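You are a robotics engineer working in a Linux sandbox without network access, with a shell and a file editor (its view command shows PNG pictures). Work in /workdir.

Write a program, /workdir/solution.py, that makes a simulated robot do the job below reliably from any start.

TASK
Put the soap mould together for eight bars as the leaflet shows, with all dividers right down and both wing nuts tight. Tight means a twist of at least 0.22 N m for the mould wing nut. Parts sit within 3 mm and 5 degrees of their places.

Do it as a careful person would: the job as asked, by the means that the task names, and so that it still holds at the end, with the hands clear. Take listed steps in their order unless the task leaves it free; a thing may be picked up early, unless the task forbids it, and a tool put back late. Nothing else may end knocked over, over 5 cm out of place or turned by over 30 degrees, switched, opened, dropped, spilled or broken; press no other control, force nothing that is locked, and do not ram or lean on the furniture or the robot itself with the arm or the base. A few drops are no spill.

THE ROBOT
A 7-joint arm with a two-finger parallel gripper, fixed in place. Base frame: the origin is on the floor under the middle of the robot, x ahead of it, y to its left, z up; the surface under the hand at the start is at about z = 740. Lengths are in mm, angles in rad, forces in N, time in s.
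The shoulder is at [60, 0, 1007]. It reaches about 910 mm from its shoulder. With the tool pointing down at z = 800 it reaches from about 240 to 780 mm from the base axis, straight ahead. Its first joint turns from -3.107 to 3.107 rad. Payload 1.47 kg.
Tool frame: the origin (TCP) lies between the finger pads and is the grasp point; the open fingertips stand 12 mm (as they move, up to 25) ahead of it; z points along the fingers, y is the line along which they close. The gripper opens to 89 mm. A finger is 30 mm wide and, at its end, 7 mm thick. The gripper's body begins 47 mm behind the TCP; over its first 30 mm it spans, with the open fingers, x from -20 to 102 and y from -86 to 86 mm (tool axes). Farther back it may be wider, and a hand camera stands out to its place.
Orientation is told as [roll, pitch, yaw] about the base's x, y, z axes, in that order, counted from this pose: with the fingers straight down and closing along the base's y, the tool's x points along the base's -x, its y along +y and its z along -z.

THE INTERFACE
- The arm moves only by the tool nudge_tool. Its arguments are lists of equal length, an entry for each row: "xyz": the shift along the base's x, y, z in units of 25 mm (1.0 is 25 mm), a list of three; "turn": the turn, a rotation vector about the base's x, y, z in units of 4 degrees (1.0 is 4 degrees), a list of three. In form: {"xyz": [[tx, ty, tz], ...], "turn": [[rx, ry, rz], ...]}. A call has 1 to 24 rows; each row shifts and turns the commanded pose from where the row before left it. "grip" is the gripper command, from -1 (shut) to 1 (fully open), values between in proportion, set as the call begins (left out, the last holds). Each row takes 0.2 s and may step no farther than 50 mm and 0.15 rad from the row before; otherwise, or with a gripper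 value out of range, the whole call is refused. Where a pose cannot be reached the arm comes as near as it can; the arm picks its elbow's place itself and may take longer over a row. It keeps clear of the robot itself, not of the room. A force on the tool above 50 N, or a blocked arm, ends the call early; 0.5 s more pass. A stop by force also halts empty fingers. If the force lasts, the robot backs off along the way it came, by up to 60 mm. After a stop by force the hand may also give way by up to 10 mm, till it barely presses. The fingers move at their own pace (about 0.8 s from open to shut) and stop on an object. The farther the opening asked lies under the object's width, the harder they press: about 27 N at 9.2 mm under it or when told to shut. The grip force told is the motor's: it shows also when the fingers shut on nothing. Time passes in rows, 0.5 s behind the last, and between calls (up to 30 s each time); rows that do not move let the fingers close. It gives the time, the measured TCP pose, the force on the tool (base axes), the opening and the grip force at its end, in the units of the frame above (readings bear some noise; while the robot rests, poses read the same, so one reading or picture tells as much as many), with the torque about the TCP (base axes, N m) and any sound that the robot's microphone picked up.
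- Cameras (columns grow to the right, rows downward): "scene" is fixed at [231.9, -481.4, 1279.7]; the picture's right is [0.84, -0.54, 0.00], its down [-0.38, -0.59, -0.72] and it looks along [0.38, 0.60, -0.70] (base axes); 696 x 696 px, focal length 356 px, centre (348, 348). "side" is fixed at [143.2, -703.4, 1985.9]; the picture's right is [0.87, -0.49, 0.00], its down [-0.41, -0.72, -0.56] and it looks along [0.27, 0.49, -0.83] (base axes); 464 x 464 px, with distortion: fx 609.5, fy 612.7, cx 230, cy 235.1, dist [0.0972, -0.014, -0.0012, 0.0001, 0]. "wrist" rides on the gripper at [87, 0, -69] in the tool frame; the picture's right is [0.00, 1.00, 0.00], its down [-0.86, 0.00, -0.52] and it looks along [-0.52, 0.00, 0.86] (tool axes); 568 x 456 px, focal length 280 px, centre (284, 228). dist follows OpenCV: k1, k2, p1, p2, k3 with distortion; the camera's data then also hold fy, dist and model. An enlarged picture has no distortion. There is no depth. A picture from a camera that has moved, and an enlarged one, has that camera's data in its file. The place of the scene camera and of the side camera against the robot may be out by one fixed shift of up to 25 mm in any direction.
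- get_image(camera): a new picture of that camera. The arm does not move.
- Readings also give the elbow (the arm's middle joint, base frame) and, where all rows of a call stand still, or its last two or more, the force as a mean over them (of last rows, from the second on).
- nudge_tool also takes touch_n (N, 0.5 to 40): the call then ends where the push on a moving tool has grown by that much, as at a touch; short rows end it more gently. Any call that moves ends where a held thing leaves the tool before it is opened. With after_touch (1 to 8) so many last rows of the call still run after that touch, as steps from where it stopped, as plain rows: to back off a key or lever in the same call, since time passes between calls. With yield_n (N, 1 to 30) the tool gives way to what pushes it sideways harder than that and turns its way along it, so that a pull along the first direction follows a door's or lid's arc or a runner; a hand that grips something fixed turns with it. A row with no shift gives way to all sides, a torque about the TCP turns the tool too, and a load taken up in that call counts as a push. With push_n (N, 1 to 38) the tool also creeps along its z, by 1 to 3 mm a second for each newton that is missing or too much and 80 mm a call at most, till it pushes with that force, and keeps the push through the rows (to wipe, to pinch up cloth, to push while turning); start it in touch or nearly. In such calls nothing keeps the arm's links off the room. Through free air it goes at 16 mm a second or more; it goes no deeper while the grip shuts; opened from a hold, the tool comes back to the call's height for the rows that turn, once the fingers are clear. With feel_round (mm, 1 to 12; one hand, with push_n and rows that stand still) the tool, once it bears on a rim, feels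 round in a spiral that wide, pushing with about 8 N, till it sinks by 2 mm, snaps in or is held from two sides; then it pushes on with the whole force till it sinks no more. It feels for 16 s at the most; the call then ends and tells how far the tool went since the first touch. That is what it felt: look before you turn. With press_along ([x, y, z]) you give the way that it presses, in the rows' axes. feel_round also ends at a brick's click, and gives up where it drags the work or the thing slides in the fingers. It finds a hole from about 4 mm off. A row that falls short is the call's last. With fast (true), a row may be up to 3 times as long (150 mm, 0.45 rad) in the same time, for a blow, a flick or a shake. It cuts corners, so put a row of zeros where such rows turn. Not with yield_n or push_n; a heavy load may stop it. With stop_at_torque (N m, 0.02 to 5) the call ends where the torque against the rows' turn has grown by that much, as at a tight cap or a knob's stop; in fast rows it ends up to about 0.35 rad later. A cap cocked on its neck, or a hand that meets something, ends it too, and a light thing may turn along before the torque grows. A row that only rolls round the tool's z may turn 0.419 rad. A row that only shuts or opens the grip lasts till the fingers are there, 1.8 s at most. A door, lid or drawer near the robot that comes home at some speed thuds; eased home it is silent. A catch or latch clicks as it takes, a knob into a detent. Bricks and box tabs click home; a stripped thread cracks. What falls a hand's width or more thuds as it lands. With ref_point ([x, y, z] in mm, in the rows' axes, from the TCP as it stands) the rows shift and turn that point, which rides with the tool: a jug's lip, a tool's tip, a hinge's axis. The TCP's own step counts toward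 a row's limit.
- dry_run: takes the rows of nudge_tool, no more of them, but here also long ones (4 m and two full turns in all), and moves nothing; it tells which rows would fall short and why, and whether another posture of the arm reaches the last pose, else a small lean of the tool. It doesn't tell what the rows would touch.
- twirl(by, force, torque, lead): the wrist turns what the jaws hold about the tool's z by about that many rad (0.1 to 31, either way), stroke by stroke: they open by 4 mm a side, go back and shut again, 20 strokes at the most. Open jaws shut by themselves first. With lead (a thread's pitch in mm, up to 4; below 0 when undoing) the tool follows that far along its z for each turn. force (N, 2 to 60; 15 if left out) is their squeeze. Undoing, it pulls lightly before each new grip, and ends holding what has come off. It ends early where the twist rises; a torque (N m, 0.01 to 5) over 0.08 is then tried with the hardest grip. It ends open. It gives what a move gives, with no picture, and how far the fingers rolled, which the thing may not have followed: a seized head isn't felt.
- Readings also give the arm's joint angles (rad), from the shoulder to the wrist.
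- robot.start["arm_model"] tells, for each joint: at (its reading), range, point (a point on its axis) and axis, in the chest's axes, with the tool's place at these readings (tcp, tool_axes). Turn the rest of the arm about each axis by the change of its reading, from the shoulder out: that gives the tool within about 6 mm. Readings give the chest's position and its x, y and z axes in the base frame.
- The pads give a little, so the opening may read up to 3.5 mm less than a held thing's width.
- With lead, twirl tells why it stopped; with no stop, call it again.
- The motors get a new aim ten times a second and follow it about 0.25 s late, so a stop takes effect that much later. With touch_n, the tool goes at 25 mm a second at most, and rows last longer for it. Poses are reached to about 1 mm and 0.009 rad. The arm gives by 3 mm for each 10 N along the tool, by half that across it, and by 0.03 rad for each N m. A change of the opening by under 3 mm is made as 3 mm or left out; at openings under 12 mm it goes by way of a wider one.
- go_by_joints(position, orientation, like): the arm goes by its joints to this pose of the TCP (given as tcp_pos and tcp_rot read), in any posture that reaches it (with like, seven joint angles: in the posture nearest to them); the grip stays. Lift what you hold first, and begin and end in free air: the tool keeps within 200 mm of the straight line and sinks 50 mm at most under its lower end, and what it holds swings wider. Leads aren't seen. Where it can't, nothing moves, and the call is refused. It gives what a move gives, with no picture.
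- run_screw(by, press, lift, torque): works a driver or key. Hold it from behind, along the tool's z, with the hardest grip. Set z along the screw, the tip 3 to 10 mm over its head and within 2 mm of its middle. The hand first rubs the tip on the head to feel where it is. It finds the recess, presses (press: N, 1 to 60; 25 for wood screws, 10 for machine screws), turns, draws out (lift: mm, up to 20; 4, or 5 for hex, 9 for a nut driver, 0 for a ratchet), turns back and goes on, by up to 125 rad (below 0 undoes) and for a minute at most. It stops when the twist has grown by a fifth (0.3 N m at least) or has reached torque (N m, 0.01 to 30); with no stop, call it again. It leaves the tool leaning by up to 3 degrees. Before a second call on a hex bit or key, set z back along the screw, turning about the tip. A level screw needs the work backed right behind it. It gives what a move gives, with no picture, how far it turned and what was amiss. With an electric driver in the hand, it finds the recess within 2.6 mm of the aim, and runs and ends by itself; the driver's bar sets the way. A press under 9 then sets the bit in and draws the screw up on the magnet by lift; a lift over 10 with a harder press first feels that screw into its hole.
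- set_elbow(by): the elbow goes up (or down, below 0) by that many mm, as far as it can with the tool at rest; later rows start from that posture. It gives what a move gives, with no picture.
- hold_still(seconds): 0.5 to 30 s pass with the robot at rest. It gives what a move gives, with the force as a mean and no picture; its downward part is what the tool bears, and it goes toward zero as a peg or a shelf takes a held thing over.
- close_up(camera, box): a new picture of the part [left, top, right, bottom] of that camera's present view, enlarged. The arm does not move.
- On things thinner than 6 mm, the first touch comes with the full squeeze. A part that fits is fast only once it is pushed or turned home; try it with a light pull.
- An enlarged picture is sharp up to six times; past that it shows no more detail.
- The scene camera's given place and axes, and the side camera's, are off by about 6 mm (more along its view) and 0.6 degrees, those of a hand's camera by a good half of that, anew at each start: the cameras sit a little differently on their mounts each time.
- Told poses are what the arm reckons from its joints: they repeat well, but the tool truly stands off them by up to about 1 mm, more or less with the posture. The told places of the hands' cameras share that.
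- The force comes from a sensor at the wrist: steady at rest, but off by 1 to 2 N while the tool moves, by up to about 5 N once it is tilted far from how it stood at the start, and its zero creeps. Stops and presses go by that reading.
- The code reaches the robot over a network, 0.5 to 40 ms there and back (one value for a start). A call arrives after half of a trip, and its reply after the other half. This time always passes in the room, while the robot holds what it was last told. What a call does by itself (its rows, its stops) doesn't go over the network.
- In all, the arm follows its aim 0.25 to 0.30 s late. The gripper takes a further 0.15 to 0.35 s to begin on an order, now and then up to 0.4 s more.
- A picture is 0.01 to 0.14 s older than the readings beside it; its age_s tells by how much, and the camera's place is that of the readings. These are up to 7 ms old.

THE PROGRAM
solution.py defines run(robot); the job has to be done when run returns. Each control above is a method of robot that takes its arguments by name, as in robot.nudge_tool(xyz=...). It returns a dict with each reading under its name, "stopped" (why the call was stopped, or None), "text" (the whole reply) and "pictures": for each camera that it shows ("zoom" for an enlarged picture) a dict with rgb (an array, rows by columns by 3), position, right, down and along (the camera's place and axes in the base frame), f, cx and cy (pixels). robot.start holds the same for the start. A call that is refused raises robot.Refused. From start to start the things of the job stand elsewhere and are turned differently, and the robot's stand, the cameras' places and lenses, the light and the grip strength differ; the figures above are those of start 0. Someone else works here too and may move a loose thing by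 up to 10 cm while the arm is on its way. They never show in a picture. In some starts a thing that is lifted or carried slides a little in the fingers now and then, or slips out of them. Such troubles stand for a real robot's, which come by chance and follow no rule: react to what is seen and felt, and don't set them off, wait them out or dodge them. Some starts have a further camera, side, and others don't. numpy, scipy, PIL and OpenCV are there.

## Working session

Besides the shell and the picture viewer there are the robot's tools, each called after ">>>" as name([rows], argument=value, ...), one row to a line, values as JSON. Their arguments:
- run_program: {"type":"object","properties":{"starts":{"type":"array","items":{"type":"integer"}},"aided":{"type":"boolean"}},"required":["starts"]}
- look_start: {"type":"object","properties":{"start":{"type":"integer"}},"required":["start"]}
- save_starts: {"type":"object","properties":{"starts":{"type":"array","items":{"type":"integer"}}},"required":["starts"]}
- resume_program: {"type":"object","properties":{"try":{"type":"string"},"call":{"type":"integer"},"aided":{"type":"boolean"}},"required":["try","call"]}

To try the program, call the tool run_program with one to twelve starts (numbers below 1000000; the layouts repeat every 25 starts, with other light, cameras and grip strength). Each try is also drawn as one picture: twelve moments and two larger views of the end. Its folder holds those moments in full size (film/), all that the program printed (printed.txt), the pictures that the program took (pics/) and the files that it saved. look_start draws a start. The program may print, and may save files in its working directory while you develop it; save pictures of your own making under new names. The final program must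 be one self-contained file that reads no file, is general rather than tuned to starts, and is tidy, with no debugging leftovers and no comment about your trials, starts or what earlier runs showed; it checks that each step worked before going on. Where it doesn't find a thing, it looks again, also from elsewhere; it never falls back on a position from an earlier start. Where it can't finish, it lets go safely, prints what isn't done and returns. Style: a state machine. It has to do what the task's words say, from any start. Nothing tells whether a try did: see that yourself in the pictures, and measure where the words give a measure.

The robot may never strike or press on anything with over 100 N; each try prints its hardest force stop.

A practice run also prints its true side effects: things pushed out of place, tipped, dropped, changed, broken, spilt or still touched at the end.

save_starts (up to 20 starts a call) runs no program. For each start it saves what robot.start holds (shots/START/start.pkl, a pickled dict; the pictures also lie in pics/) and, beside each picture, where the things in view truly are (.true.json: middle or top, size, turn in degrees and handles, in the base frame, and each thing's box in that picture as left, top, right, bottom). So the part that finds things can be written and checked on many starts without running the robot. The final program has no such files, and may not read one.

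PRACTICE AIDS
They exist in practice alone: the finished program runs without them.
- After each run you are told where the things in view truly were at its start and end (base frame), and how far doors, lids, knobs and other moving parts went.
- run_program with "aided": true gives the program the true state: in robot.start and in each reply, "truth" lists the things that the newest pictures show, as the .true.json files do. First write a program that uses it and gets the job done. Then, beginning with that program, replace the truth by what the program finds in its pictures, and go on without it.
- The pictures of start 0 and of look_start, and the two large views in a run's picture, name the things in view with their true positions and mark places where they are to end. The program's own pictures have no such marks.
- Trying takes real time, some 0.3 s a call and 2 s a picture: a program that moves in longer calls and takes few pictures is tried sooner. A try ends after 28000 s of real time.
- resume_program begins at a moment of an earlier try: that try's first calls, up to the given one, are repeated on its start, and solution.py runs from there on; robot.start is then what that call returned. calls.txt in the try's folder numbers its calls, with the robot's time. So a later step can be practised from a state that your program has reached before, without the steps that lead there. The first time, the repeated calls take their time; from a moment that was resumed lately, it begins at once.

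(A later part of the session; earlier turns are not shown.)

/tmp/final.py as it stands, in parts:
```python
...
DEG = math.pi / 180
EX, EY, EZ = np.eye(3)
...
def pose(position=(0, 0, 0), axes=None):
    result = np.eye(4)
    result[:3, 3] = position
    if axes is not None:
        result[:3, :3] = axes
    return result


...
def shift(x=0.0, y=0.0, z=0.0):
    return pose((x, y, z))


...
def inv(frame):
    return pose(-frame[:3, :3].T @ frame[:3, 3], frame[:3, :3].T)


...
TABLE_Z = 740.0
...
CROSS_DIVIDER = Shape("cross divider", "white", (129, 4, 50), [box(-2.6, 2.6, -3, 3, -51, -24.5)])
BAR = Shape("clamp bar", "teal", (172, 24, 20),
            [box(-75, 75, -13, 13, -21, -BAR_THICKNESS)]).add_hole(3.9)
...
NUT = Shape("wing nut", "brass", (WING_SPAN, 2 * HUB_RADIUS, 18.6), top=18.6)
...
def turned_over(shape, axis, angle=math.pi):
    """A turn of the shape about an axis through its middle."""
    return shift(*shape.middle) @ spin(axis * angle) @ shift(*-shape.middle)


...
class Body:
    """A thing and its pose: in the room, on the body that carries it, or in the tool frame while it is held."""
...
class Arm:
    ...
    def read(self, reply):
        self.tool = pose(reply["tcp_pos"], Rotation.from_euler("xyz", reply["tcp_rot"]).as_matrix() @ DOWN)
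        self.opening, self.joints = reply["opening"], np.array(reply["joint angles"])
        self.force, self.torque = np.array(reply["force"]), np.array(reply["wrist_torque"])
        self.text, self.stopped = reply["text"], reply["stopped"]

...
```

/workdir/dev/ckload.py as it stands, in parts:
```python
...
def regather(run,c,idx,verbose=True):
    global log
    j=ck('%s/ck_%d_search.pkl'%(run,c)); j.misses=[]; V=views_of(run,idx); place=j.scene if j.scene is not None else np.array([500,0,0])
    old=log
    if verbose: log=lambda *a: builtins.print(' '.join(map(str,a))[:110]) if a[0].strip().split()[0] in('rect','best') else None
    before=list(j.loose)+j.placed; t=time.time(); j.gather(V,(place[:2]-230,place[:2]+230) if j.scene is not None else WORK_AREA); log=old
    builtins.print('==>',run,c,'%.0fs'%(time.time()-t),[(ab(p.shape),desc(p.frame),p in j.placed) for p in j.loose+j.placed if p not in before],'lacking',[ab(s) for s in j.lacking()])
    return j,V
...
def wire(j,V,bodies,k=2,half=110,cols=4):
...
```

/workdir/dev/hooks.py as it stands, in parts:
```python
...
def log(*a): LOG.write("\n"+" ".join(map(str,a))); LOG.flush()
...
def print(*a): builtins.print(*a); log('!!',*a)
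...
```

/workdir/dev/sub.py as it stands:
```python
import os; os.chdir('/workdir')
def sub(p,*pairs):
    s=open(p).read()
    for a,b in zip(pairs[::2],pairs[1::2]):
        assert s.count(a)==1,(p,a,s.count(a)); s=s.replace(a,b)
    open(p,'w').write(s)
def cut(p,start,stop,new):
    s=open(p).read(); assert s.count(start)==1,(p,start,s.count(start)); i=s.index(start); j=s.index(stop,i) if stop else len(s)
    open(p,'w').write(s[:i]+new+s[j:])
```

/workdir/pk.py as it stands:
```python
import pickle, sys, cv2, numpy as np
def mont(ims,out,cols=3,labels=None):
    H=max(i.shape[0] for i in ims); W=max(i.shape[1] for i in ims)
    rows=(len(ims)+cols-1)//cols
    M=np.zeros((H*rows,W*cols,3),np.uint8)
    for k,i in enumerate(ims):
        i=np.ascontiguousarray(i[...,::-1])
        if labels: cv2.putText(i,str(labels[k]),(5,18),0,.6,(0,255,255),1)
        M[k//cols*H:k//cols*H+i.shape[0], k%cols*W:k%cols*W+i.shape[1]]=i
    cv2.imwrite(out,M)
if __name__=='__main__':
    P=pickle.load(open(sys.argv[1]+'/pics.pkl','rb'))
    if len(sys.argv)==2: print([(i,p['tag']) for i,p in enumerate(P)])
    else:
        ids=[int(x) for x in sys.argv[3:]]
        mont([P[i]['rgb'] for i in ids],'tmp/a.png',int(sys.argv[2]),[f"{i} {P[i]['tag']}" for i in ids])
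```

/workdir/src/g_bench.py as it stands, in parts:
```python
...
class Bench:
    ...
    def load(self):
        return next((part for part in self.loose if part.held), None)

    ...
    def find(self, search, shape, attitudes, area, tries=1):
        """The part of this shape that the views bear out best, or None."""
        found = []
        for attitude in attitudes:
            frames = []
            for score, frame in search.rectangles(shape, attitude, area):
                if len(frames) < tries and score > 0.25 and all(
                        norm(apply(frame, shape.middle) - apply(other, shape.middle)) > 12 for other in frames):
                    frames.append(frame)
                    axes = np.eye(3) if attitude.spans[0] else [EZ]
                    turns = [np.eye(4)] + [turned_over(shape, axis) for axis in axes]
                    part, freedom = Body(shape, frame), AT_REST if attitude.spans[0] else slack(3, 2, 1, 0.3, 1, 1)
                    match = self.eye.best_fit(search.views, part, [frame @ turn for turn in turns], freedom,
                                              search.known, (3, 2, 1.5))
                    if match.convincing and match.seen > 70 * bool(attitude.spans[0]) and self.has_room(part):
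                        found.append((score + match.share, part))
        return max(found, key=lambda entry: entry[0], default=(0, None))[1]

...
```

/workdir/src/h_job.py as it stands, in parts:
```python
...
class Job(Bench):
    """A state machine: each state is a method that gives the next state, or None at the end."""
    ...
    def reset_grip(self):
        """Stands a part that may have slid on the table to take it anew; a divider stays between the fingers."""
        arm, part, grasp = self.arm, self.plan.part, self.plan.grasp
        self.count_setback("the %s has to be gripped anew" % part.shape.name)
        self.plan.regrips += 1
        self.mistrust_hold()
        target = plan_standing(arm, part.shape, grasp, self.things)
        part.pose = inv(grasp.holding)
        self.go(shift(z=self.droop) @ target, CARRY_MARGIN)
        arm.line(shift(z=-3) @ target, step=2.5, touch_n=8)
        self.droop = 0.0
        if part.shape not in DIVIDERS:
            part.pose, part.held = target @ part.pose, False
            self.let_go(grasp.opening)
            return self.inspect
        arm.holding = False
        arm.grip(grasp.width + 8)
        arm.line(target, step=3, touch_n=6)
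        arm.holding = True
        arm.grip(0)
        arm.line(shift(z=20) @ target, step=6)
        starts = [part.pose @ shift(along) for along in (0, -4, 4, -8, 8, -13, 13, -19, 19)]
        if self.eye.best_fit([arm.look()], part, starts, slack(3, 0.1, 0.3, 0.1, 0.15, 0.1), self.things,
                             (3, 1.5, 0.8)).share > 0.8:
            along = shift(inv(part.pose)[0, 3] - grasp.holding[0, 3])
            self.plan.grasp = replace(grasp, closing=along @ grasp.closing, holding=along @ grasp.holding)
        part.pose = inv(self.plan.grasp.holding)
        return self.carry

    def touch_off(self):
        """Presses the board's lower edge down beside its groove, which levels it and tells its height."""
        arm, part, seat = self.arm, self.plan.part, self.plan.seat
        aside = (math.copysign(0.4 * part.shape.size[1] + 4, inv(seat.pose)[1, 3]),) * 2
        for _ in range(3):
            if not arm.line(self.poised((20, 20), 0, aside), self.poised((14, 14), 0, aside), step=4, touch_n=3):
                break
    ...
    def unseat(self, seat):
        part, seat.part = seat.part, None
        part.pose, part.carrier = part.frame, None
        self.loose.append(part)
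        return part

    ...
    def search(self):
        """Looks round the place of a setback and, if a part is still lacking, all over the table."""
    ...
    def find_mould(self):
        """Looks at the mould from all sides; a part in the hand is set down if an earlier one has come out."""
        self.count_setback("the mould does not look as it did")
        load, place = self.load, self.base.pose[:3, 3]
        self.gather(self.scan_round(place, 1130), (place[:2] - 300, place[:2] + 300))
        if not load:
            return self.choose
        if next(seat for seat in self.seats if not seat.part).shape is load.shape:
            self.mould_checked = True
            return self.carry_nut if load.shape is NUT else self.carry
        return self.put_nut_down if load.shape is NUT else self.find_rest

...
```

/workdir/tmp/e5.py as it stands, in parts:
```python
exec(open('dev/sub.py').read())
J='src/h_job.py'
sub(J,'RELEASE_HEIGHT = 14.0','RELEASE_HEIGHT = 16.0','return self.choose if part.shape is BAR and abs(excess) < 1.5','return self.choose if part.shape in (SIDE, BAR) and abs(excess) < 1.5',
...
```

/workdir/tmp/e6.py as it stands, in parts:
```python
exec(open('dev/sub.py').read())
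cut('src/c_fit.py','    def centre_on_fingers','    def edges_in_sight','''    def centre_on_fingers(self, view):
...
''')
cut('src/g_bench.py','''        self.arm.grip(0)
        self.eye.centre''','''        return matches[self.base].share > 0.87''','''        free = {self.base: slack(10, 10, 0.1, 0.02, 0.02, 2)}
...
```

View /workdir/tmp/a.png

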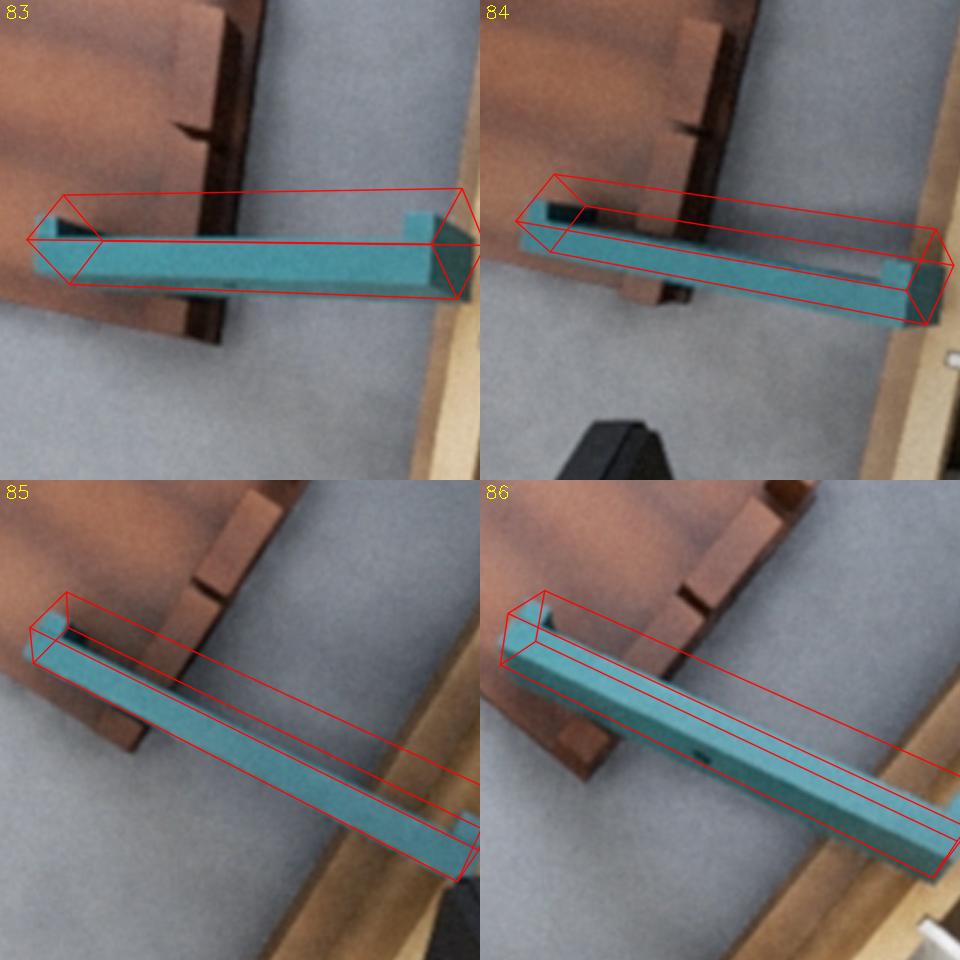

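```bash
cd /workdir; cp -r src src_bak7; grep -n -A4 'def turned_over' src/*.py; grep -n -B2 -A28 'class Match' src/c_fit.py; cat > /tmp/e.py <<'E'
exec(open('dev/sub.py').read())
sub('src/g_bench.py',
'''                    turns = [np.eye(4)] + [turned_over(shape, axis) for axis in axes]
''','''                    turns = [np.eye(4)] + [turned_over(shape, axis) for axis in axes]
                    if shape is BAR and attitude.spans[0]:  # about as high as wide, its outline hardly tells its roll
                        turns = [turned_over(shape, EX, roll * DEG) for roll in range(0, 360, 30)]
''')
E
python3 /tmp/e.py; cat > /tmp/t1.py <<'E'
exec(open('/workdir/dev/ckload.py').read())
j,V=regather('051_start164',443,[83,84,85,86])
wire(j,V,[j.loose[-1]],k=3,half=80,cols=2)
E
python3 /tmp/t1.py
```

```text
src/b_shapes.py:102:def turned_over(shape, axis, angle=math.pi):
src/b_shapes.py-103-    """A turn of the shape about an axis through its middle."""
src/b_shapes.py-104-    return shift(*shape.middle) @ spin(axis * angle) @ shift(*-shape.middle)
src/b_shapes.py-105-
src/b_shapes.py-106-
105-
106-@dataclass
107:class Match:
108-    """How many of a body's edge points were in sight and how many were found; `ends` counts the crosswise ones."""
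109-    seen: int = 0
110-    found: float = 0.0
111-    ends: float = 0.0
112-
113-    @property
114-    def share(self):
115-        return self.found / max(self.seen, 1)
116-
117-    @property
118-    def merit(self):
119-        return 2 * self.found - self.seen + 2 * self.ends
120-
121-    @property
122-    def convincing(self):
123-        return self.seen > 15 and self.share > 0.7
124-
125-    @property
126-    def doubtful(self):
127-        return self.seen > 40 and self.share < 0.56
128-
129-    @property
130-    def belied(self):
131-        return self.seen > 40 and self.share < 0.35
132-
133-
134-class Eye:
135-    """The wrist camera: fits the edges of known shapes to its pictures."""
  best v[83, 84, 85, 86] CB 0/0 e0 [757.27 -402.27 760.17 | 0.01 -0.28 174.55] d[0. 0. 0. 0. 0. 0.]
  best v[83, 84, 85, 86] CB 45/362 e0 [358.35 62.18 823.79 | 0.20 0.24 90.82] d[358.35  62.18 823.79  -0.04   
  best v[83, 84, 85, 86] CB 67/278 e0 [602.95 65.83 823.34 | 0.21 0.02 90.72] d[602.95  65.83 823.34   0.14   
  rect CB 0.27 [474.14 236.13 778.59 | 91.15 -0.39 -78.26]
  best v[83, 84, 85, 86] CB 142/512 e8 [493.16 237.83 781.80 | -88.58 -1.83 -79.41] d[   2.23    2.82  -19.02 
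  best v[83, 84, 85, 86] CB 144/512 e8 [496.71 242.21 770.26 | -88.87 -1.75 -75.73] d[ -0.55   3.09 -20.6  180
  rect CB 0.74 [502.78 222.74 794.26 | 34.45 21.51 95.30]
  best v[83, 84, 85, 86] CB 363/506 e46 [487.69 215.64 785.88 | -110.77 22.97 94.97] d[  -2.21    7.35  -17.01
  best v[83, 84, 85, 86] CB 397/581 e28 [493.53 218.26 789.62 | -93.51 -23.52 -85.18] d[  -2.36    1.65  -25.9
  best v[83, 84, 85, 86] CB 384/570 e37 [482.12 217.24 790.34 | 88.31 -24.97 -85.02] d[-10.22  12.79  -2.63 -5
  rect CB 0.20 [500.28 212.94 771.46 | 0.15 -0.35 -79.42]
  rect CB 0.55 [490.59 221.54 790.35 | -34.38 -23.24 -84.93]
  best v[83, 84, 85, 86] CB 412/503 e27 [493.69 218.05 788.65 | -93.82 -23.00 -85.03] d[  2.77   4.01  -0.94 -
  best v[83, 84, 85, 86] CB 416/502 e29 [493.40 217.94 789.16 | -94.77 -23.18 -85.07] d[ -1.58  16.02  -9.26 -
  rect CB 0.22 [490.03 262.38 855.77 | 43.16 88.77 -39.02]
  rect CB 0.23 [532.69 249.14 872.32 | 55.62 56.50 -20.17]
  best v[83, 84, 85, 86] CB 474/506 e64 [483.60 216.81 788.65 | -95.11 22.96 95.01] d[ 0.32 -4.34  2.6  15.64 
==> 051_start164 443 13s [('CB', '[483.60 216.81 788.65 | -95.11 22.96 95.01]', False)] lacking []
```

```bash
cd /workdir; W=200 ./lg runs/051_start167 | grep -n -E '^(==|!!|DROP)' | awk '/DROP CB/{f=1} f' | head -100
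```

```text
842:DROP CB at [459.91 38.11 895.53 | 0.11 -0.10 134.51] in base [-125.72 63.3 125.1]
845:!! Setback: the part has left the fingers
846:== recover #625
851:== search #629
977:!! Setback: not to be found: clamp bar
978:== choose #689
979:== approach #689 CB c3.3 seat
985:== take #694
990:== carry #698
1000:== thread_bar #706
1009:== sink #713
1045:== press_home #748
1056:!! Setback: a clamp bar is not right down
1057:== inspect #758
1064:== choose #765
1065:== approach #765 CB c0.0 seat
1070:== take #769
1075:== carry #773
1083:== thread_bar #779
1089:== sink #783
1125:== press_home #818
1136:!! Setback: a clamp bar is not right down
1137:== inspect #828
1145:== choose #836
1146:== approach #836 CB c0.0 seat
1151:== take #840
1156:== carry #844
1163:== thread_bar #849
1169:== sink #853
1205:== press_home #888
1216:!! Setback: a clamp bar is not right down
1217:== inspect #898
1225:== choose #906
1226:== approach #906 CB c0.0 seat
1232:== take #911
1237:== carry #915
1244:== thread_bar #920
1250:== sink #924
1286:== press_home #959
1297:!! Setback: a clamp bar is not right down
1298:== inspect #969
1306:== choose #977
1307:== approach #977 CB c0.0 seat
1312:== take #981
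1317:== carry #985
1324:== thread_bar #990
1330:== sink #994
1366:== press_home #1029
1377:!! Setback: a clamp bar is not right down
1378:== inspect #1039
1385:== choose #1046
1386:== approach #1046 CB c0.0 seat
1391:== take #1050
1396:== carry #1054
1403:== thread_bar #1059
1409:== sink #1063
1445:== press_home #1098
1456:!! Setback: a clamp bar is not right down
1457:== inspect #1108
1464:== choose #1115
1465:== approach #1115 CB c0.0 seat
1471:== take #1119
1474:!! Setback: the fingers met something beside the clamp bar
1475:== recover #1121
1480:== search #1125
1513:== choose #1138
1514:== approach #1138 CB c0.7 seat
1521:== take #1143
1526:== carry #1147
1533:== thread_bar #1152
1542:== sink #1159
1573:DROP CB at [464.41 -24.77 836.80 | 0.29 -0.19 91.73] in base [-121.46 0.1 65.93]
1576:DROP did not fall
1581:== press_home #1195
1592:!! Setback: a clamp bar is not right down
1593:== inspect #1205
1600:== choose #1212
1601:== approach #1212 CB c2.7 seat
1606:== take #1216
1611:== carry #1220
1625:== thread_bar #1232
1631:== sink #1236
1638:== choose #1242
1639:== approach #1242 CB c0.0 seat
1644:!! Setback: a clamp bar is not where it was
1645:== search #1246
1681:== choose #1261
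1682:== slide #1261
1683:!! Setback: a clamp bar has no room round it for the fingers
1691:== inspect #1268
1698:== choose #1275
1699:== approach #1275 CB c0.0 seat
1705:== take #1280
1710:== carry #1284
1718:== thread_bar #1290
1724:== sink #1294
1731:== choose #1300
1732:== study_nut #1300
1740:== take_nut #1307
1751:== put_nut_down #1317
```

```bash
cd /workdir; W=170 ./lg runs/051_start167 | sed -n '838,976p' | grep -E 'CB|DROP' | grep -v ' 0/0' | head -30; W=170 ./lg runs/051_start167 | sed -n '1003,1016p;1045,1064p'; cat > /tmp/t1.py <<'E'
exec(open('/workdir/dev/ckload.py').read())
import re
L=open('runs/051_start167/log.txt').read().split('\n')[850:976]
idx=[l for l in L if 'best v[' in l][0]; idx=eval(re.search(r'v(\[.*?\])',idx).group(1)); print(idx)
j,V=regather('051_start167',629,idx)
b=j.loose[-1] if j.loose[-1].shape is BAR else Body(BAR,j.base.pose@j.seats[-4].pose)
wire(j,V,[b],k=3,half=80,cols=2)
E
python3 /tmp/t1.py | tail -30
```

```text
 fit v[123] CB* 108/112 e17 d[-0.03 0.05 0.98 0 0.33 -0.05]
 fit v[124] CB* 103/112 e18 d[-0.08 0.01 0.04 0 -0.38 -0.07]
DROP CB at [459.91 38.11 895.53 | 0.11 -0.10 134.51] in base [-125.72 63.3 125.1]
 best v[125, 126, 127, 128] CB 58/62 e10 [764.29 -252.20 759.65 | 0.17 -0.19 101.61] d[-0.79 -0.17 0.02 0 -0.05 0.12]
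 best v[125, 126, 127, 128] CB 45/441 e1 [464.43 -24.88 828.81 | 0.07 1.25 91.99] d[464.43 -24.88 828.81 -0.95 1.02 91.99]
 best v[125, 126, 127, 128] CB 35/246 e0 [708.84 -17.99 820.71 | 0.06 0.04 91.60] d[708.84 -17.99 820.71 0.02 0.07 91.61]
 rect CB 0.33 [460.61 7.31 778.55 | 88.85 -0.12 128.49]
 best v[125, 126, 127, 128] CB 46/390 e8 [444.97 -6.45 778.57 | -91.29 0.70 128.32] d[-1.05 0.44 -20.8 179.86 -1.29 0.23]
 best v[125, 126, 127, 128] CB 70/389 e3 [442.86 -7.31 764.45 | 88.81 -1.01 -48.54] d[-0.33 -0.34 1.61 -0.04 0.1 0.38]
 best v[125, 126, 127, 128] CB 89/439 e9 [452.20 31.20 813.07 | 89.41 1.38 133.78] d[-0.03 -0.58 1.69 0.53 1.07 -0.42]
 rect CB 0.72 [451.73 24.83 788.88 | 73.97 28.87 136.82]
 best v[125, 126, 127, 128] CB 248/559 e45 [439.00 6.89 784.83 | -107.81 28.63 137.22] d[-0.66 1.22 -22.32 178.04 0.5 -0.41]
 best v[125, 126, 127, 128] CB 219/822 e10 [432.81 -1.62 787.50 | -52.68 28.64 137.17] d[-2.38 0.95 -22.68 179.34 -1.78 1.46]
 best v[125, 126, 127, 128] CB 265/803 e38 [441.99 12.29 792.98 | -131.41 33.65 138.11] d[1.34 -0.77 -21.94 176.82 2.52 2.74]
 rect CB 0.33 [467.21 4.47 775.03 | 1.15 1.01 -37.22]
 best v[125, 126, 127, 128] CB 81/365 e5 [466.48 6.80 754.85 | -178.89 -0.01 -36.02] d[-1.63 1. -20.24 179.95 1.92 1.56]
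 best v[125, 126, 127, 128] CB 83/404 e4 [449.81 -0.05 757.77 | 178.07 -1.08 -49.26] d[0.5 -1.17 -15.79 179.22 -0.8 -0.12]
 best v[125, 126, 127, 128] CB 91/403 e5 [451.40 1.90 764.48 | -178.64 0.21 -49.85] d[0.08 -1.53 -20.81 -179.8 -1.34 0.77]
 rect CB 0.80 [440.99 18.17 796.97 | -8.74 29.09 137.59]
 best v[125, 126, 127, 128] CB 365/579 e59 [440.49 18.37 798.42 | -12.41 29.10 137.14] d[-0.27 -0.05 1.53 -3.45 0.08 -0.39]
 best v[125, 126, 127, 128] CB 245/558 e14 [453.17 1.27 787.91 | 162.82 -28.83 -42.90] d[-1.05 1.15 -11.23 0.52 177.68 0.41]
 best v[125, 126, 127, 128] CB 335/585 e19 [442.99 17.83 796.74 | 11.94 29.80 137.15] d[8.24 -2.48 -7.14 -8.34 1.3 -0.83]
 rect CB 0.23 [641.63 -140.35 835.53 | -135.01 88.38 167.83]
 rect CB 0.34 [608.35 -126.03 826.48 | 76.56 64.64 178.61]
 best v[125, 126, 127, 128] CB 11/42 e11 [608.12 -125.84 826.59 | 76.83 65.24 178.98] d[0 0.2 0.24 -0.07 0.29 -0.55]
 best v[125, 126, 127, 128] CB 14/36 e14 [635.29 -130.58 799.01 | 76.98 73.00 176.04] d[0.15 0.26 -20.52 179.73 -0.19 0.71]
 best v[125, 126, 127, 128] CB 14/41 e14 [622.43 -125.48 813.35 | 77.19 69.81 174.40] d[0.29 0.05 -19.98 -179.97 0.15 -0.33]
 best v[129, 130, 131, 132, 133, 134, 135] CB 384/445 e59 [763.98 -251.36 759.66 | 0.35 -0.01 101.48] d[0.1 -0.03 0.03 0.18 0.14 -0.01]
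 best v[129, 130, 131, 132, 133, 134, 135] CB 385/445 e60 [764.00 -251.42 759.67 | 0.51 0.04 101.48] d[-0.06 0 0.01 0.16 0.04 -0.01]
 best v[129, 130, 131, 132, 133, 134, 135] CB 45/441 e4 [466.48 -25.24 821.40 | 0.08 -1.54 90.75] d[466.48 -25.24 821.4 1.28 -1.14 90.75]
 fit v[148] B 63/83 e17 d[-0.31 0.22 0.06 0.02 0.02 -0.02]; LS 77/83 e9 d[0.27 -0.22 0.01 0 0. 0.]; LS 78/88 e9 d[-0.19 0.28 0 0 0 0.05]; SE 19/25 e2 d[-0.09 0.13 0.01 0 
 #709 n1 p 465.4 -21.7 863.0 F -0.8 0.6 -0.6 M -0.08 -0.14 0.02 o25.2 e 0.6 -0.2 0.4
 #710 n7 touch=3 p 465.2 -21.2 858.1 F -1.4 1.1 -0.4 M -0.06 -0.14 0.05 o24.8 TOUCH7: e 0.4 0.3 0.0
 #711 n1 p 464.9 -21.1 862.8 F -0.4 0.8 -0.9 M -0.11 -0.09 0.00 o24.8 e 0.1 0.4 0.2
 #712 n1 p 464.9 -22.3 862.8 F -0.8 0.8 -0.6 M -0.11 -0.14 0.00 o24.8 e 0.1 0.3 0.2
 #713 n7 touch=3 p 465.2 -22.3 858.4 F -1.6 0.7 1.7 M -0.09 -0.17 0.03 o24.8 e 0.4 0.3 1.8
== sink #713
 #714 n1 touch=6 p 465.3 -22.2 858.0 F -1.4 0.9 2.1 M -0.06 -0.20 0.03 o24.8 e 0.5 0.1 1.4
 #715 n11 touch=5 p 465.2 -21.9 854.9 F -2.3 1.0 2.8 M -0.10 -0.23 0.04 o24.8 TOUCH5: e 0.4 0.4 0.0
 #716 n2 p 465.8 -21.6 853.8 F -1.3 2.2 5.3 M -0.03 -0.19 0.03 o24.8 e 1.0 0.7 0.9
 #717 n1 p 465.2 -21.5 855.4 F 0.2 2.4 0.0 M -0.01 -0.24 0.08 o24.8 e 0.4 0.8 -1.0
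 #718 n1 touch=6 p 465.2 -21.8 855.8 F -0.7 1.1 0.9 M -0.04 -0.19 0.06 o24.8 e 0.4 0.5 -0.6
 #719 n11 touch=5 p 465.7 -21.9 855.0 F -2.4 0.8 2.6 M -0.06 -0.16 0.02 o24.8 TOUCH4: e 0.9 0.4 0.0
 #720 n2 p 465.3 -22.2 854.7 F -0.5 0.6 3.8 M -0.07 -0.17 0.00 o24.8 e 0.5 0.1 1.7
== press_home #748
 #749 n1 p 464.9 -12.6 920.9 F -0.4 0.7 0.6 M -0.10 -0.08 0.00 o37.9 e 0.3 0.6 -0.8
 #750 n1 grip=-1.0 p 464.8 -12.7 920.8 F -0.5 0.6 0.3 M -0.10 -0.10 0.01 o0.0 e 0.2 0.5 -0.9
 #751 n10 touch=4 p 466.5 -76.3 874.0 F -0.8 0.9 0.4 M -0.13 -0.13 0.00 o0.0 e 0.2 0.0 -1.0
 #752 n11 touch=6 p 467.0 -77.2 855.8 F -1.3 0.7 1.2 M -0.10 -0.13 0.01 o0.0 TOUCH9: e 0.7 -0.9 0.0
 #753 n10 touch=6 p 466.7 -76.4 855.8 F -1.2 0.7 1.6 M -0.13 -0.11 0.01 o0.0 TOUCH4: e 0.4 -0.1 0.0
 #754 n2 p 466.5 -76.4 874.7 F -1.1 1.0 0.2 M -0.15 -0.18 -0.01 o0.0 e 0.2 -0.1 -0.3
 #755 n13 touch=4 p 463.7 27.2 875.0 F -0.7 1.0 0.5 M -0.15 -0.12 0.00 o0.0 e 0.3 0.3 -0.0
 #756 n11 touch=6 p 463.1 27.4 859.9 F -2.1 1.2 2.1 M -0.17 -0.11 -0.02 o0.0 TOUCH7: e -0.3 0.5 0.0
 #757 n12 touch=6 p 463.4 27.5 860.0 F -2.6 1.0 1.9 M -0.15 -0.15 -0.03 o0.0 TOUCH4: e -0.0 0.6 0.0
 #758 n2 p 463.5 27.4 875.0 F -1.1 1.0 0.2 M -0.15 -0.18 -0.01 o0.0 e 0.1 0.5 -0.0
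!! Setback: a clamp bar is not right down
== inspect #758
 #759 n1 grip=1.0 p 463.5 27.4 874.9 F -1.1 1.0 0.3 M -0.15 -0.19 -0.01 o88.8 e 0.1 0.5 -0.1
 #760 n15 p 433.5 -92.2 926.2 F -1.9 0.2 0.0 M -0.08 -0.31 0.00 o88.8 e 0.4 -0.4 -0.2
 #761 n1 p 433.5 -91.7 925.9 F -1.7 0.7 0.1 M -0.11 -0.28 -0.01 o88.8 e 0.4 0.1 -0.5
 #763 n7 p 441.8 45.7 925.8 F -1.9 0.6 0.0 M -0.09 -0.31 -0.04 o88.8 e 0.2 0.5 -0.6
 #764 n1 p 441.5 45.4 925.7 F -1.9 0.4 -0.1 M -0.06 -0.32 -0.03 o88.8 e -0.1 0.2 -0.7
 best v[149, 150] CB 216/287 e35 [463.43 -25.35 834.53 | -14.86 1.61 94.91] d[-0.58 1.43 0.8 -14.99 1.13 3.51]
== choose #765
[125, 126, 127, 128]
  best v[125, 126, 127, 128] CB 58/62 e10 [764.29 -252.20 759.65 | 0.17 -0.19 101.61] d[-0.79 -0.17  0.02  0. 
  best v[125, 126, 127, 128] CB 45/441 e1 [464.43 -24.88 828.81 | 0.07 1.25 91.99] d[464.43 -24.88 828.81  -0.
  best v[125, 126, 127, 128] CB 35/246 e0 [708.84 -17.99 820.71 | 0.06 0.04 91.60] d[708.84 -17.99 820.71   0.
  rect CB 0.33 [460.61 7.31 778.55 | 88.85 -0.12 128.49]
  best v[125, 126, 127, 128] CB 83/408 e4 [451.82 1.46 768.60 | 178.30 0.15 129.66] d[  0.87  -9.74 -10.72  89
  best v[125, 126, 127, 128] CB 91/411 e6 [450.59 -0.57 758.58 | 178.58 -0.49 -49.63] d[-0.35 -6.   -8.76 89.7
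  best v[125, 126, 127, 128] CB 122/511 e14 [444.30 21.95 822.14 | -0.55 2.17 133.41] d[ -1.61   8.71 -10.2  -
  rect CB 0.72 [451.73 24.83 788.88 | 73.97 28.87 136.82]
  best v[125, 126, 127, 128] CB 450/581 e104 [439.81 17.63 800.10 | -24.23 29.34 137.14] d[ -2.12  14.89  -9.6
  best v[125, 126, 127, 128] CB 205/529 e24 [446.80 15.87 790.10 | 68.00 28.44 137.24] d[ -2.14  17.11  -6.95 
  best v[125, 126, 127, 128] CB 561/757 e112 [439.62 17.04 800.74 | -28.23 29.36 137.18] d[  0.76   5.23 -14.7
  rect CB 0.33 [467.21 4.47 775.03 | 1.15 1.01 -37.22]
  best v[125, 126, 127, 128] CB 81/365 e5 [466.48 6.80 754.85 | -178.89 -0.01 -36.02] d[ -1.63   1.   -20.24 1
  best v[125, 126, 127, 128] CB 83/404 e4 [449.81 -0.05 757.77 | 178.07 -1.08 -49.26] d[  0.5   -1.17 -15.79 1
  best v[125, 126, 127, 128] CB 91/403 e5 [451.40 1.90 764.48 | -178.64 0.21 -49.85] d[   0.08   -1.53  -20.81
  rect CB 0.80 [440.99 18.17 796.97 | -8.74 29.09 137.59]
  best v[125, 126, 127, 128] CB 555/755 e110 [439.61 16.96 800.30 | -28.14 29.11 137.11] d[ -1.44   1.34   3.2
  best v[125, 126, 127, 128] CB 244/558 e13 [453.17 1.27 787.91 | -162.82 28.83 137.10] d[  -1.04    1.15  -11
  best v[125, 126, 127, 128] CB 335/585 e19 [442.99 17.83 796.74 | 11.94 29.80 137.15] d[ 8.24 -2.48 -7.14 -8.
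  rect CB 0.23 [641.63 -140.35 835.53 | -135.01 88.38 167.83]
  rect CB 0.34 [608.35 -126.03 826.48 | 76.56 64.64 178.61]
  best v[125, 126, 127, 128] CB 13/28 e13 [601.71 -138.35 830.81 | -13.13 64.66 179.47] d[ -1.2   10.27 -10.37
  best v[125, 126, 127, 128] CB 14/36 e14 [635.29 -130.58 799.01 | 76.98 73.00 176.04] d[  0.15   0.26 -20.52 
  best v[125, 126, 127, 128] CB 13/28 e13 [614.41 -135.99 816.90 | -16.86 69.80 169.76] d[ -0.69 -10.01 -10.75
  best v[125, 126, 127, 128] CB 456/582 e105 [439.70 17.46 800.34 | -27.31 29.26 137.12] d[ 0.22 -0.46 -0.05  
==> 051_start167 629 18s [('CB', '[439.70 17.46 800.34 | -27.31 29.26 137.12]', False)] lacking []
```

View /workdir/tmp/a.png

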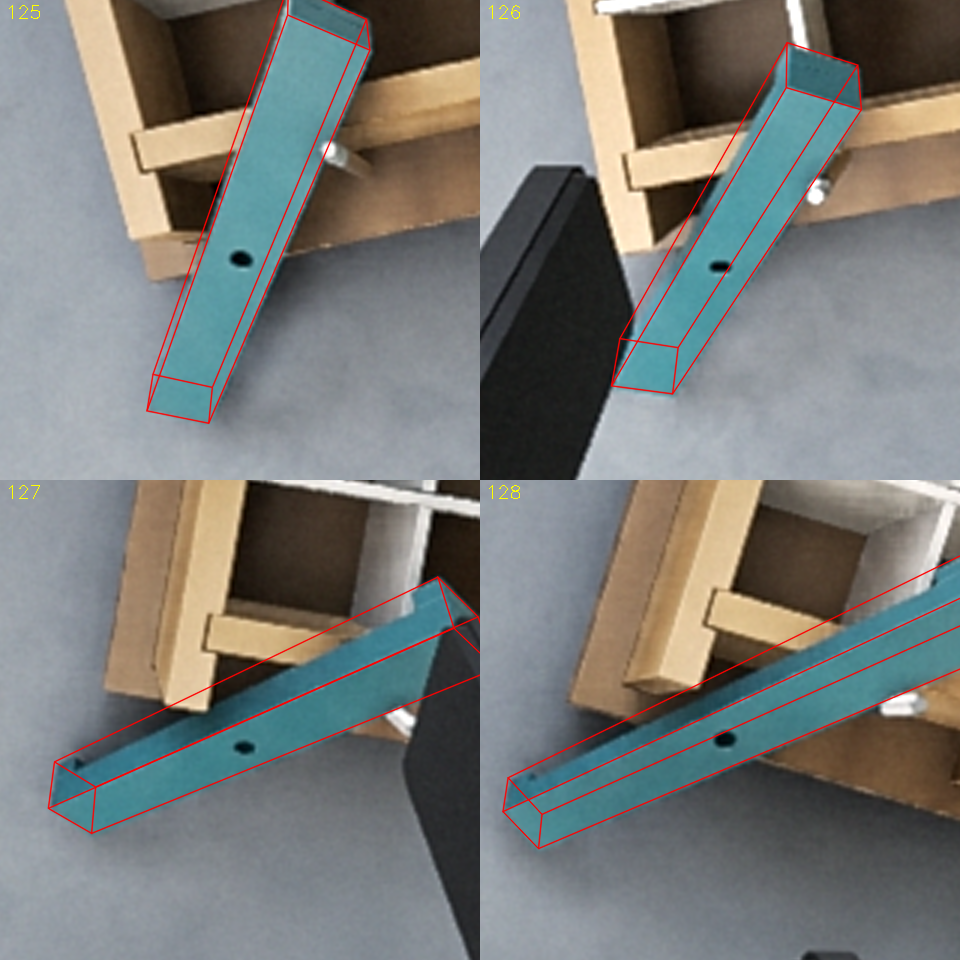

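```bash
cd /workdir; cat > /tmp/e.py <<'E'
exec(open('dev/sub.py').read())
sub('src/h_job.py',
'''        part.pose = inv(self.plan.grasp.holding)
        return self.carry

''','''        part.pose = inv(self.plan.grasp.holding)
        return self.carry if self.plan.regrips % 3 else self.doubt_seat

    def doubt_seat(self):
        """Has the mould searched for a divider that is thought to lie elsewhere, but may fill the seat already."""
        self.loose = [part for part in self.loose if part.held or part.shape is not self.load.shape]
        return self.find_mould

''',
'''        if next(seat for seat in self.seats if not seat.part).shape is load.shape:
''','''        goal = self.seat if load.shape is NUT else self.plan.seat
        if not goal.part and next(seat for seat in self.seats if not seat.part).shape is load.shape:
''',
'''"""Looks at the mould from all sides; a part in the hand is set down if an earlier one has come out."""''',
'''"""Looks at the mould from all sides; a part in the hand is set down if it is no longer the next to go in."""''')
E
python3 /tmp/e.py; awk 'length>120' src/*.py; cat dev/x16.py; cat dev/x20.py; cat dev/x0.py
```

```text
# injected drops
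class D: rng=None; left=None; count={}; P=(0.65,0.05); part=None
_f2=Arm.follow
JOB=[]
_init=Job.__init__
def init(self,robot):
    _init(self,robot); JOB.append(self)
    D.rng=np.random.default_rng(int(np.asarray(robot.start['pictures']['wrist']['rgb'],float).sum())%100000+SEED)
    D.first=FIRST[D.rng.integers(len(FIRST))]
Job.__init__=init
FIRST=(0,2,4,5,8)
SEED=1
def follow2(self,poses,**k):
    if not self.holding or not JOB or not JOB[0].load:
        D.left=None; return _f2(self,poses,**k)
    job=JOB[0]
    if D.left is None:
        key=(job.load.shape.name,len(job.placed)); n=D.count.get(key,0)
        D.left=D.rng.uniform(0,36) if D.rng.random()<D.P[min(n,1)] and len(job.placed)>=D.first else 1e9
        D.count[key]=n+1
    prev=self.aim
    for i,p in enumerate(poses):
        d,a=gap(prev,p); prev=p
        D.left-=1 if d>15 or a>.05 else .12
        if D.left<0 and 'grip' not in k and 'push_n' not in k:
            if i and not _f2(self,poses[:i],**k): return False
            self.holding=False; D.left=None
            log('DROP',ab(job.load.shape),'at',desc(self.tool@job.load.pose),'in base',apply(inv(job.base.pose),apply(self.tool@job.load.pose,job.load.shape.middle)))
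            rest=poses[i:i+4]; rest+=[rest[-1]]*(5-len(rest))
            _f2(self,rest,grip=float(np.clip(2*(self.opening+9)/FULL_OPENING-1,-1,1)))
            self.grip(0)
            if self.opening>1.2:
                log('DROP did not fall'); self.holding=True; D.left=1e9
                return _f2(self,poses[i+4:],**k) if poses[i+4:] else True
            raise Trouble("the part has left the fingers")
    return _f2(self,poses,**k)
Arm.follow=follow2

# staged tests: push the mould outwards before the nuts; fake a slide once for each shape
_wl=Bench.watch_load
FAKED=set()
def watch_load(self):
    _wl(self)
    key=(self.load.shape.name,bool(self.plan.seat))
    if key not in FAKED and self.load.shape is not END:
        FAKED.add(key); log('FAKE SLIDE'); self.slides+=1; self.mistrust_hold(); raise Trouble("faked slide")
Bench.watch_load=watch_load
_choose=Job.choose
PUSHED=[]
def choose(self):
    if len(self.placed)==10 and not PUSHED:
        PUSHED.append(1); h=self.haulage
        for k in range(3):
            far=self.studs()[1] if k==0 else max(self.studs(),key=lambda s:norm(s-self.arm.shoulder))
            out=unit((far-self.arm.shoulder)*(1,1,0))
            if norm((far-self.arm.shoulder)[:2])>745: break
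            arm=self.arm; self.set_fingers(30)
            tool=fingertips_on(far-7.5*EZ+20*math.sin(30*DEG)*out,tool_axes(math.atan2(out[1],out[0]),30*DEG))
            self.go(shift(z=25)@tool); arm.line(tool,step=3,touch_n=4); arm.grip(0); arm.line(shift(*40*out)@tool,step=3,touch_n=25)
            self.base.pose=self.trailed(far,(arm.tool-tool)[:3,3]*(1,1,0)); self.let_go(30); self.take_stock(self.scan_round(self.base.pose[:3,3]))
            log('PUSHED',desc(self.base.pose))
    return _choose(self)
Job.choose=choose
```

```bash
cd /workdir; cat > dev/x21.py <<'E'

# staged: the first cross divider is in its seat but believed to lie far away
_choose=Job.choose
DONE=[]
def choose(self):
    if len(self.placed)==6 and not DONE:
        DONE.append(1)
        seat=[s for s in self.seats if s.part and s.shape is CROSS_DIVIDER][0]
        part=self.unseat(seat); part.pose=shift(880,600,TABLE_Z+50); log('STAGED')
    return _choose(self)
Job.choose=choose
E
./mk dev/x21.py
```

```text
(no output)
```

>>> run_program(starts=[166])

```text
start 166: the program ran to its end; ended at 1681 s after 1120 calls; force stops 0; side effects: none; picture: runs/052_start166/film.png
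truly, at the start (base frame, mm): soap mould base middle [481.0, -43.0, 786.0], turned 56.0 degrees; long mould side middle [407.0, 292.0, 768.0], turned -99.0 degrees; long mould side middle [753.0, 5.0, 768.0], turned 100.0 degrees; short mould end middle [535.0, -237.0, 771.0], turned -180.0 degrees; short mould end middle [535.0, -413.0, 771.0], turned 0.0 degrees; long divider middle [535.0, 282.0, 771.0], turned -90.0 degrees; cross divider middle [535.0, -281.0, 771.0], turned 0.0 degrees; cross divider middle [535.0, -325.0, 771.0], turned 0.0 degrees; cross divider middle [535.0, -369.0, 771.0], turned 0.0 degrees; teal clamp bar middle [715.0, 312.0, 750.0], turned 19.0 degrees; teal clamp bar middle [765.0, -243.0, 750.0], turned 94.0 degrees; mould wing nut middle [478.0, -471.0, 748.0], turned 32.0 degrees; mould wing nut middle [467.0, -560.0, 748.0], turned 138.0 degrees
truly, at the end (base frame, mm): soap mould base middle [480.0, -42.0, 786.0], turned 56.0 degrees; long mould side middle [424.0, -5.0, 783.0], turned -124.0 degrees; long mould side middle [535.0, -81.0, 783.0], turned 56.0 degrees; short mould end middle [541.0, 47.0, 786.0], turned 146.0 degrees; short mould end middle [420.0, -132.0, 786.0], turned -34.0 degrees; long divider middle [480.0, -43.0, 786.0], turned -124.0 degrees; cross divider middle [509.0, 0.0, 786.0], turned -34.0 degrees; cross divider middle [451.0, -86.0, 786.0], turned -34.0 degrees; cross divider middle [480.0, -43.0, 786.0], turned -34.0 degrees; teal clamp bar middle [411.0, -143.0, 813.0], turned -34.0 degrees; teal clamp bar middle [549.0, 58.0, 813.0], turned 144.0 degrees; mould wing nut middle [411.0, -143.0, 832.0], turned 65.0 degrees; mould wing nut middle [549.0, 58.0, 832.0], turned -127.0 degrees
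Setback: the cross divider does not find its groove
Setback: the cross divider has to be gripped anew
Setback: the cross divider does not find its groove
Setback: the cross divider has to be gripped anew
Setback: the cross divider does not find its groove
Setback: the cross divider has to be gripped anew
Setback: the mould does not look as it did
Setback: the fingers have not closed on the cross divider
Setback: the part has left the fingers
Setback: the part has left the fingers
The mould is together.
```

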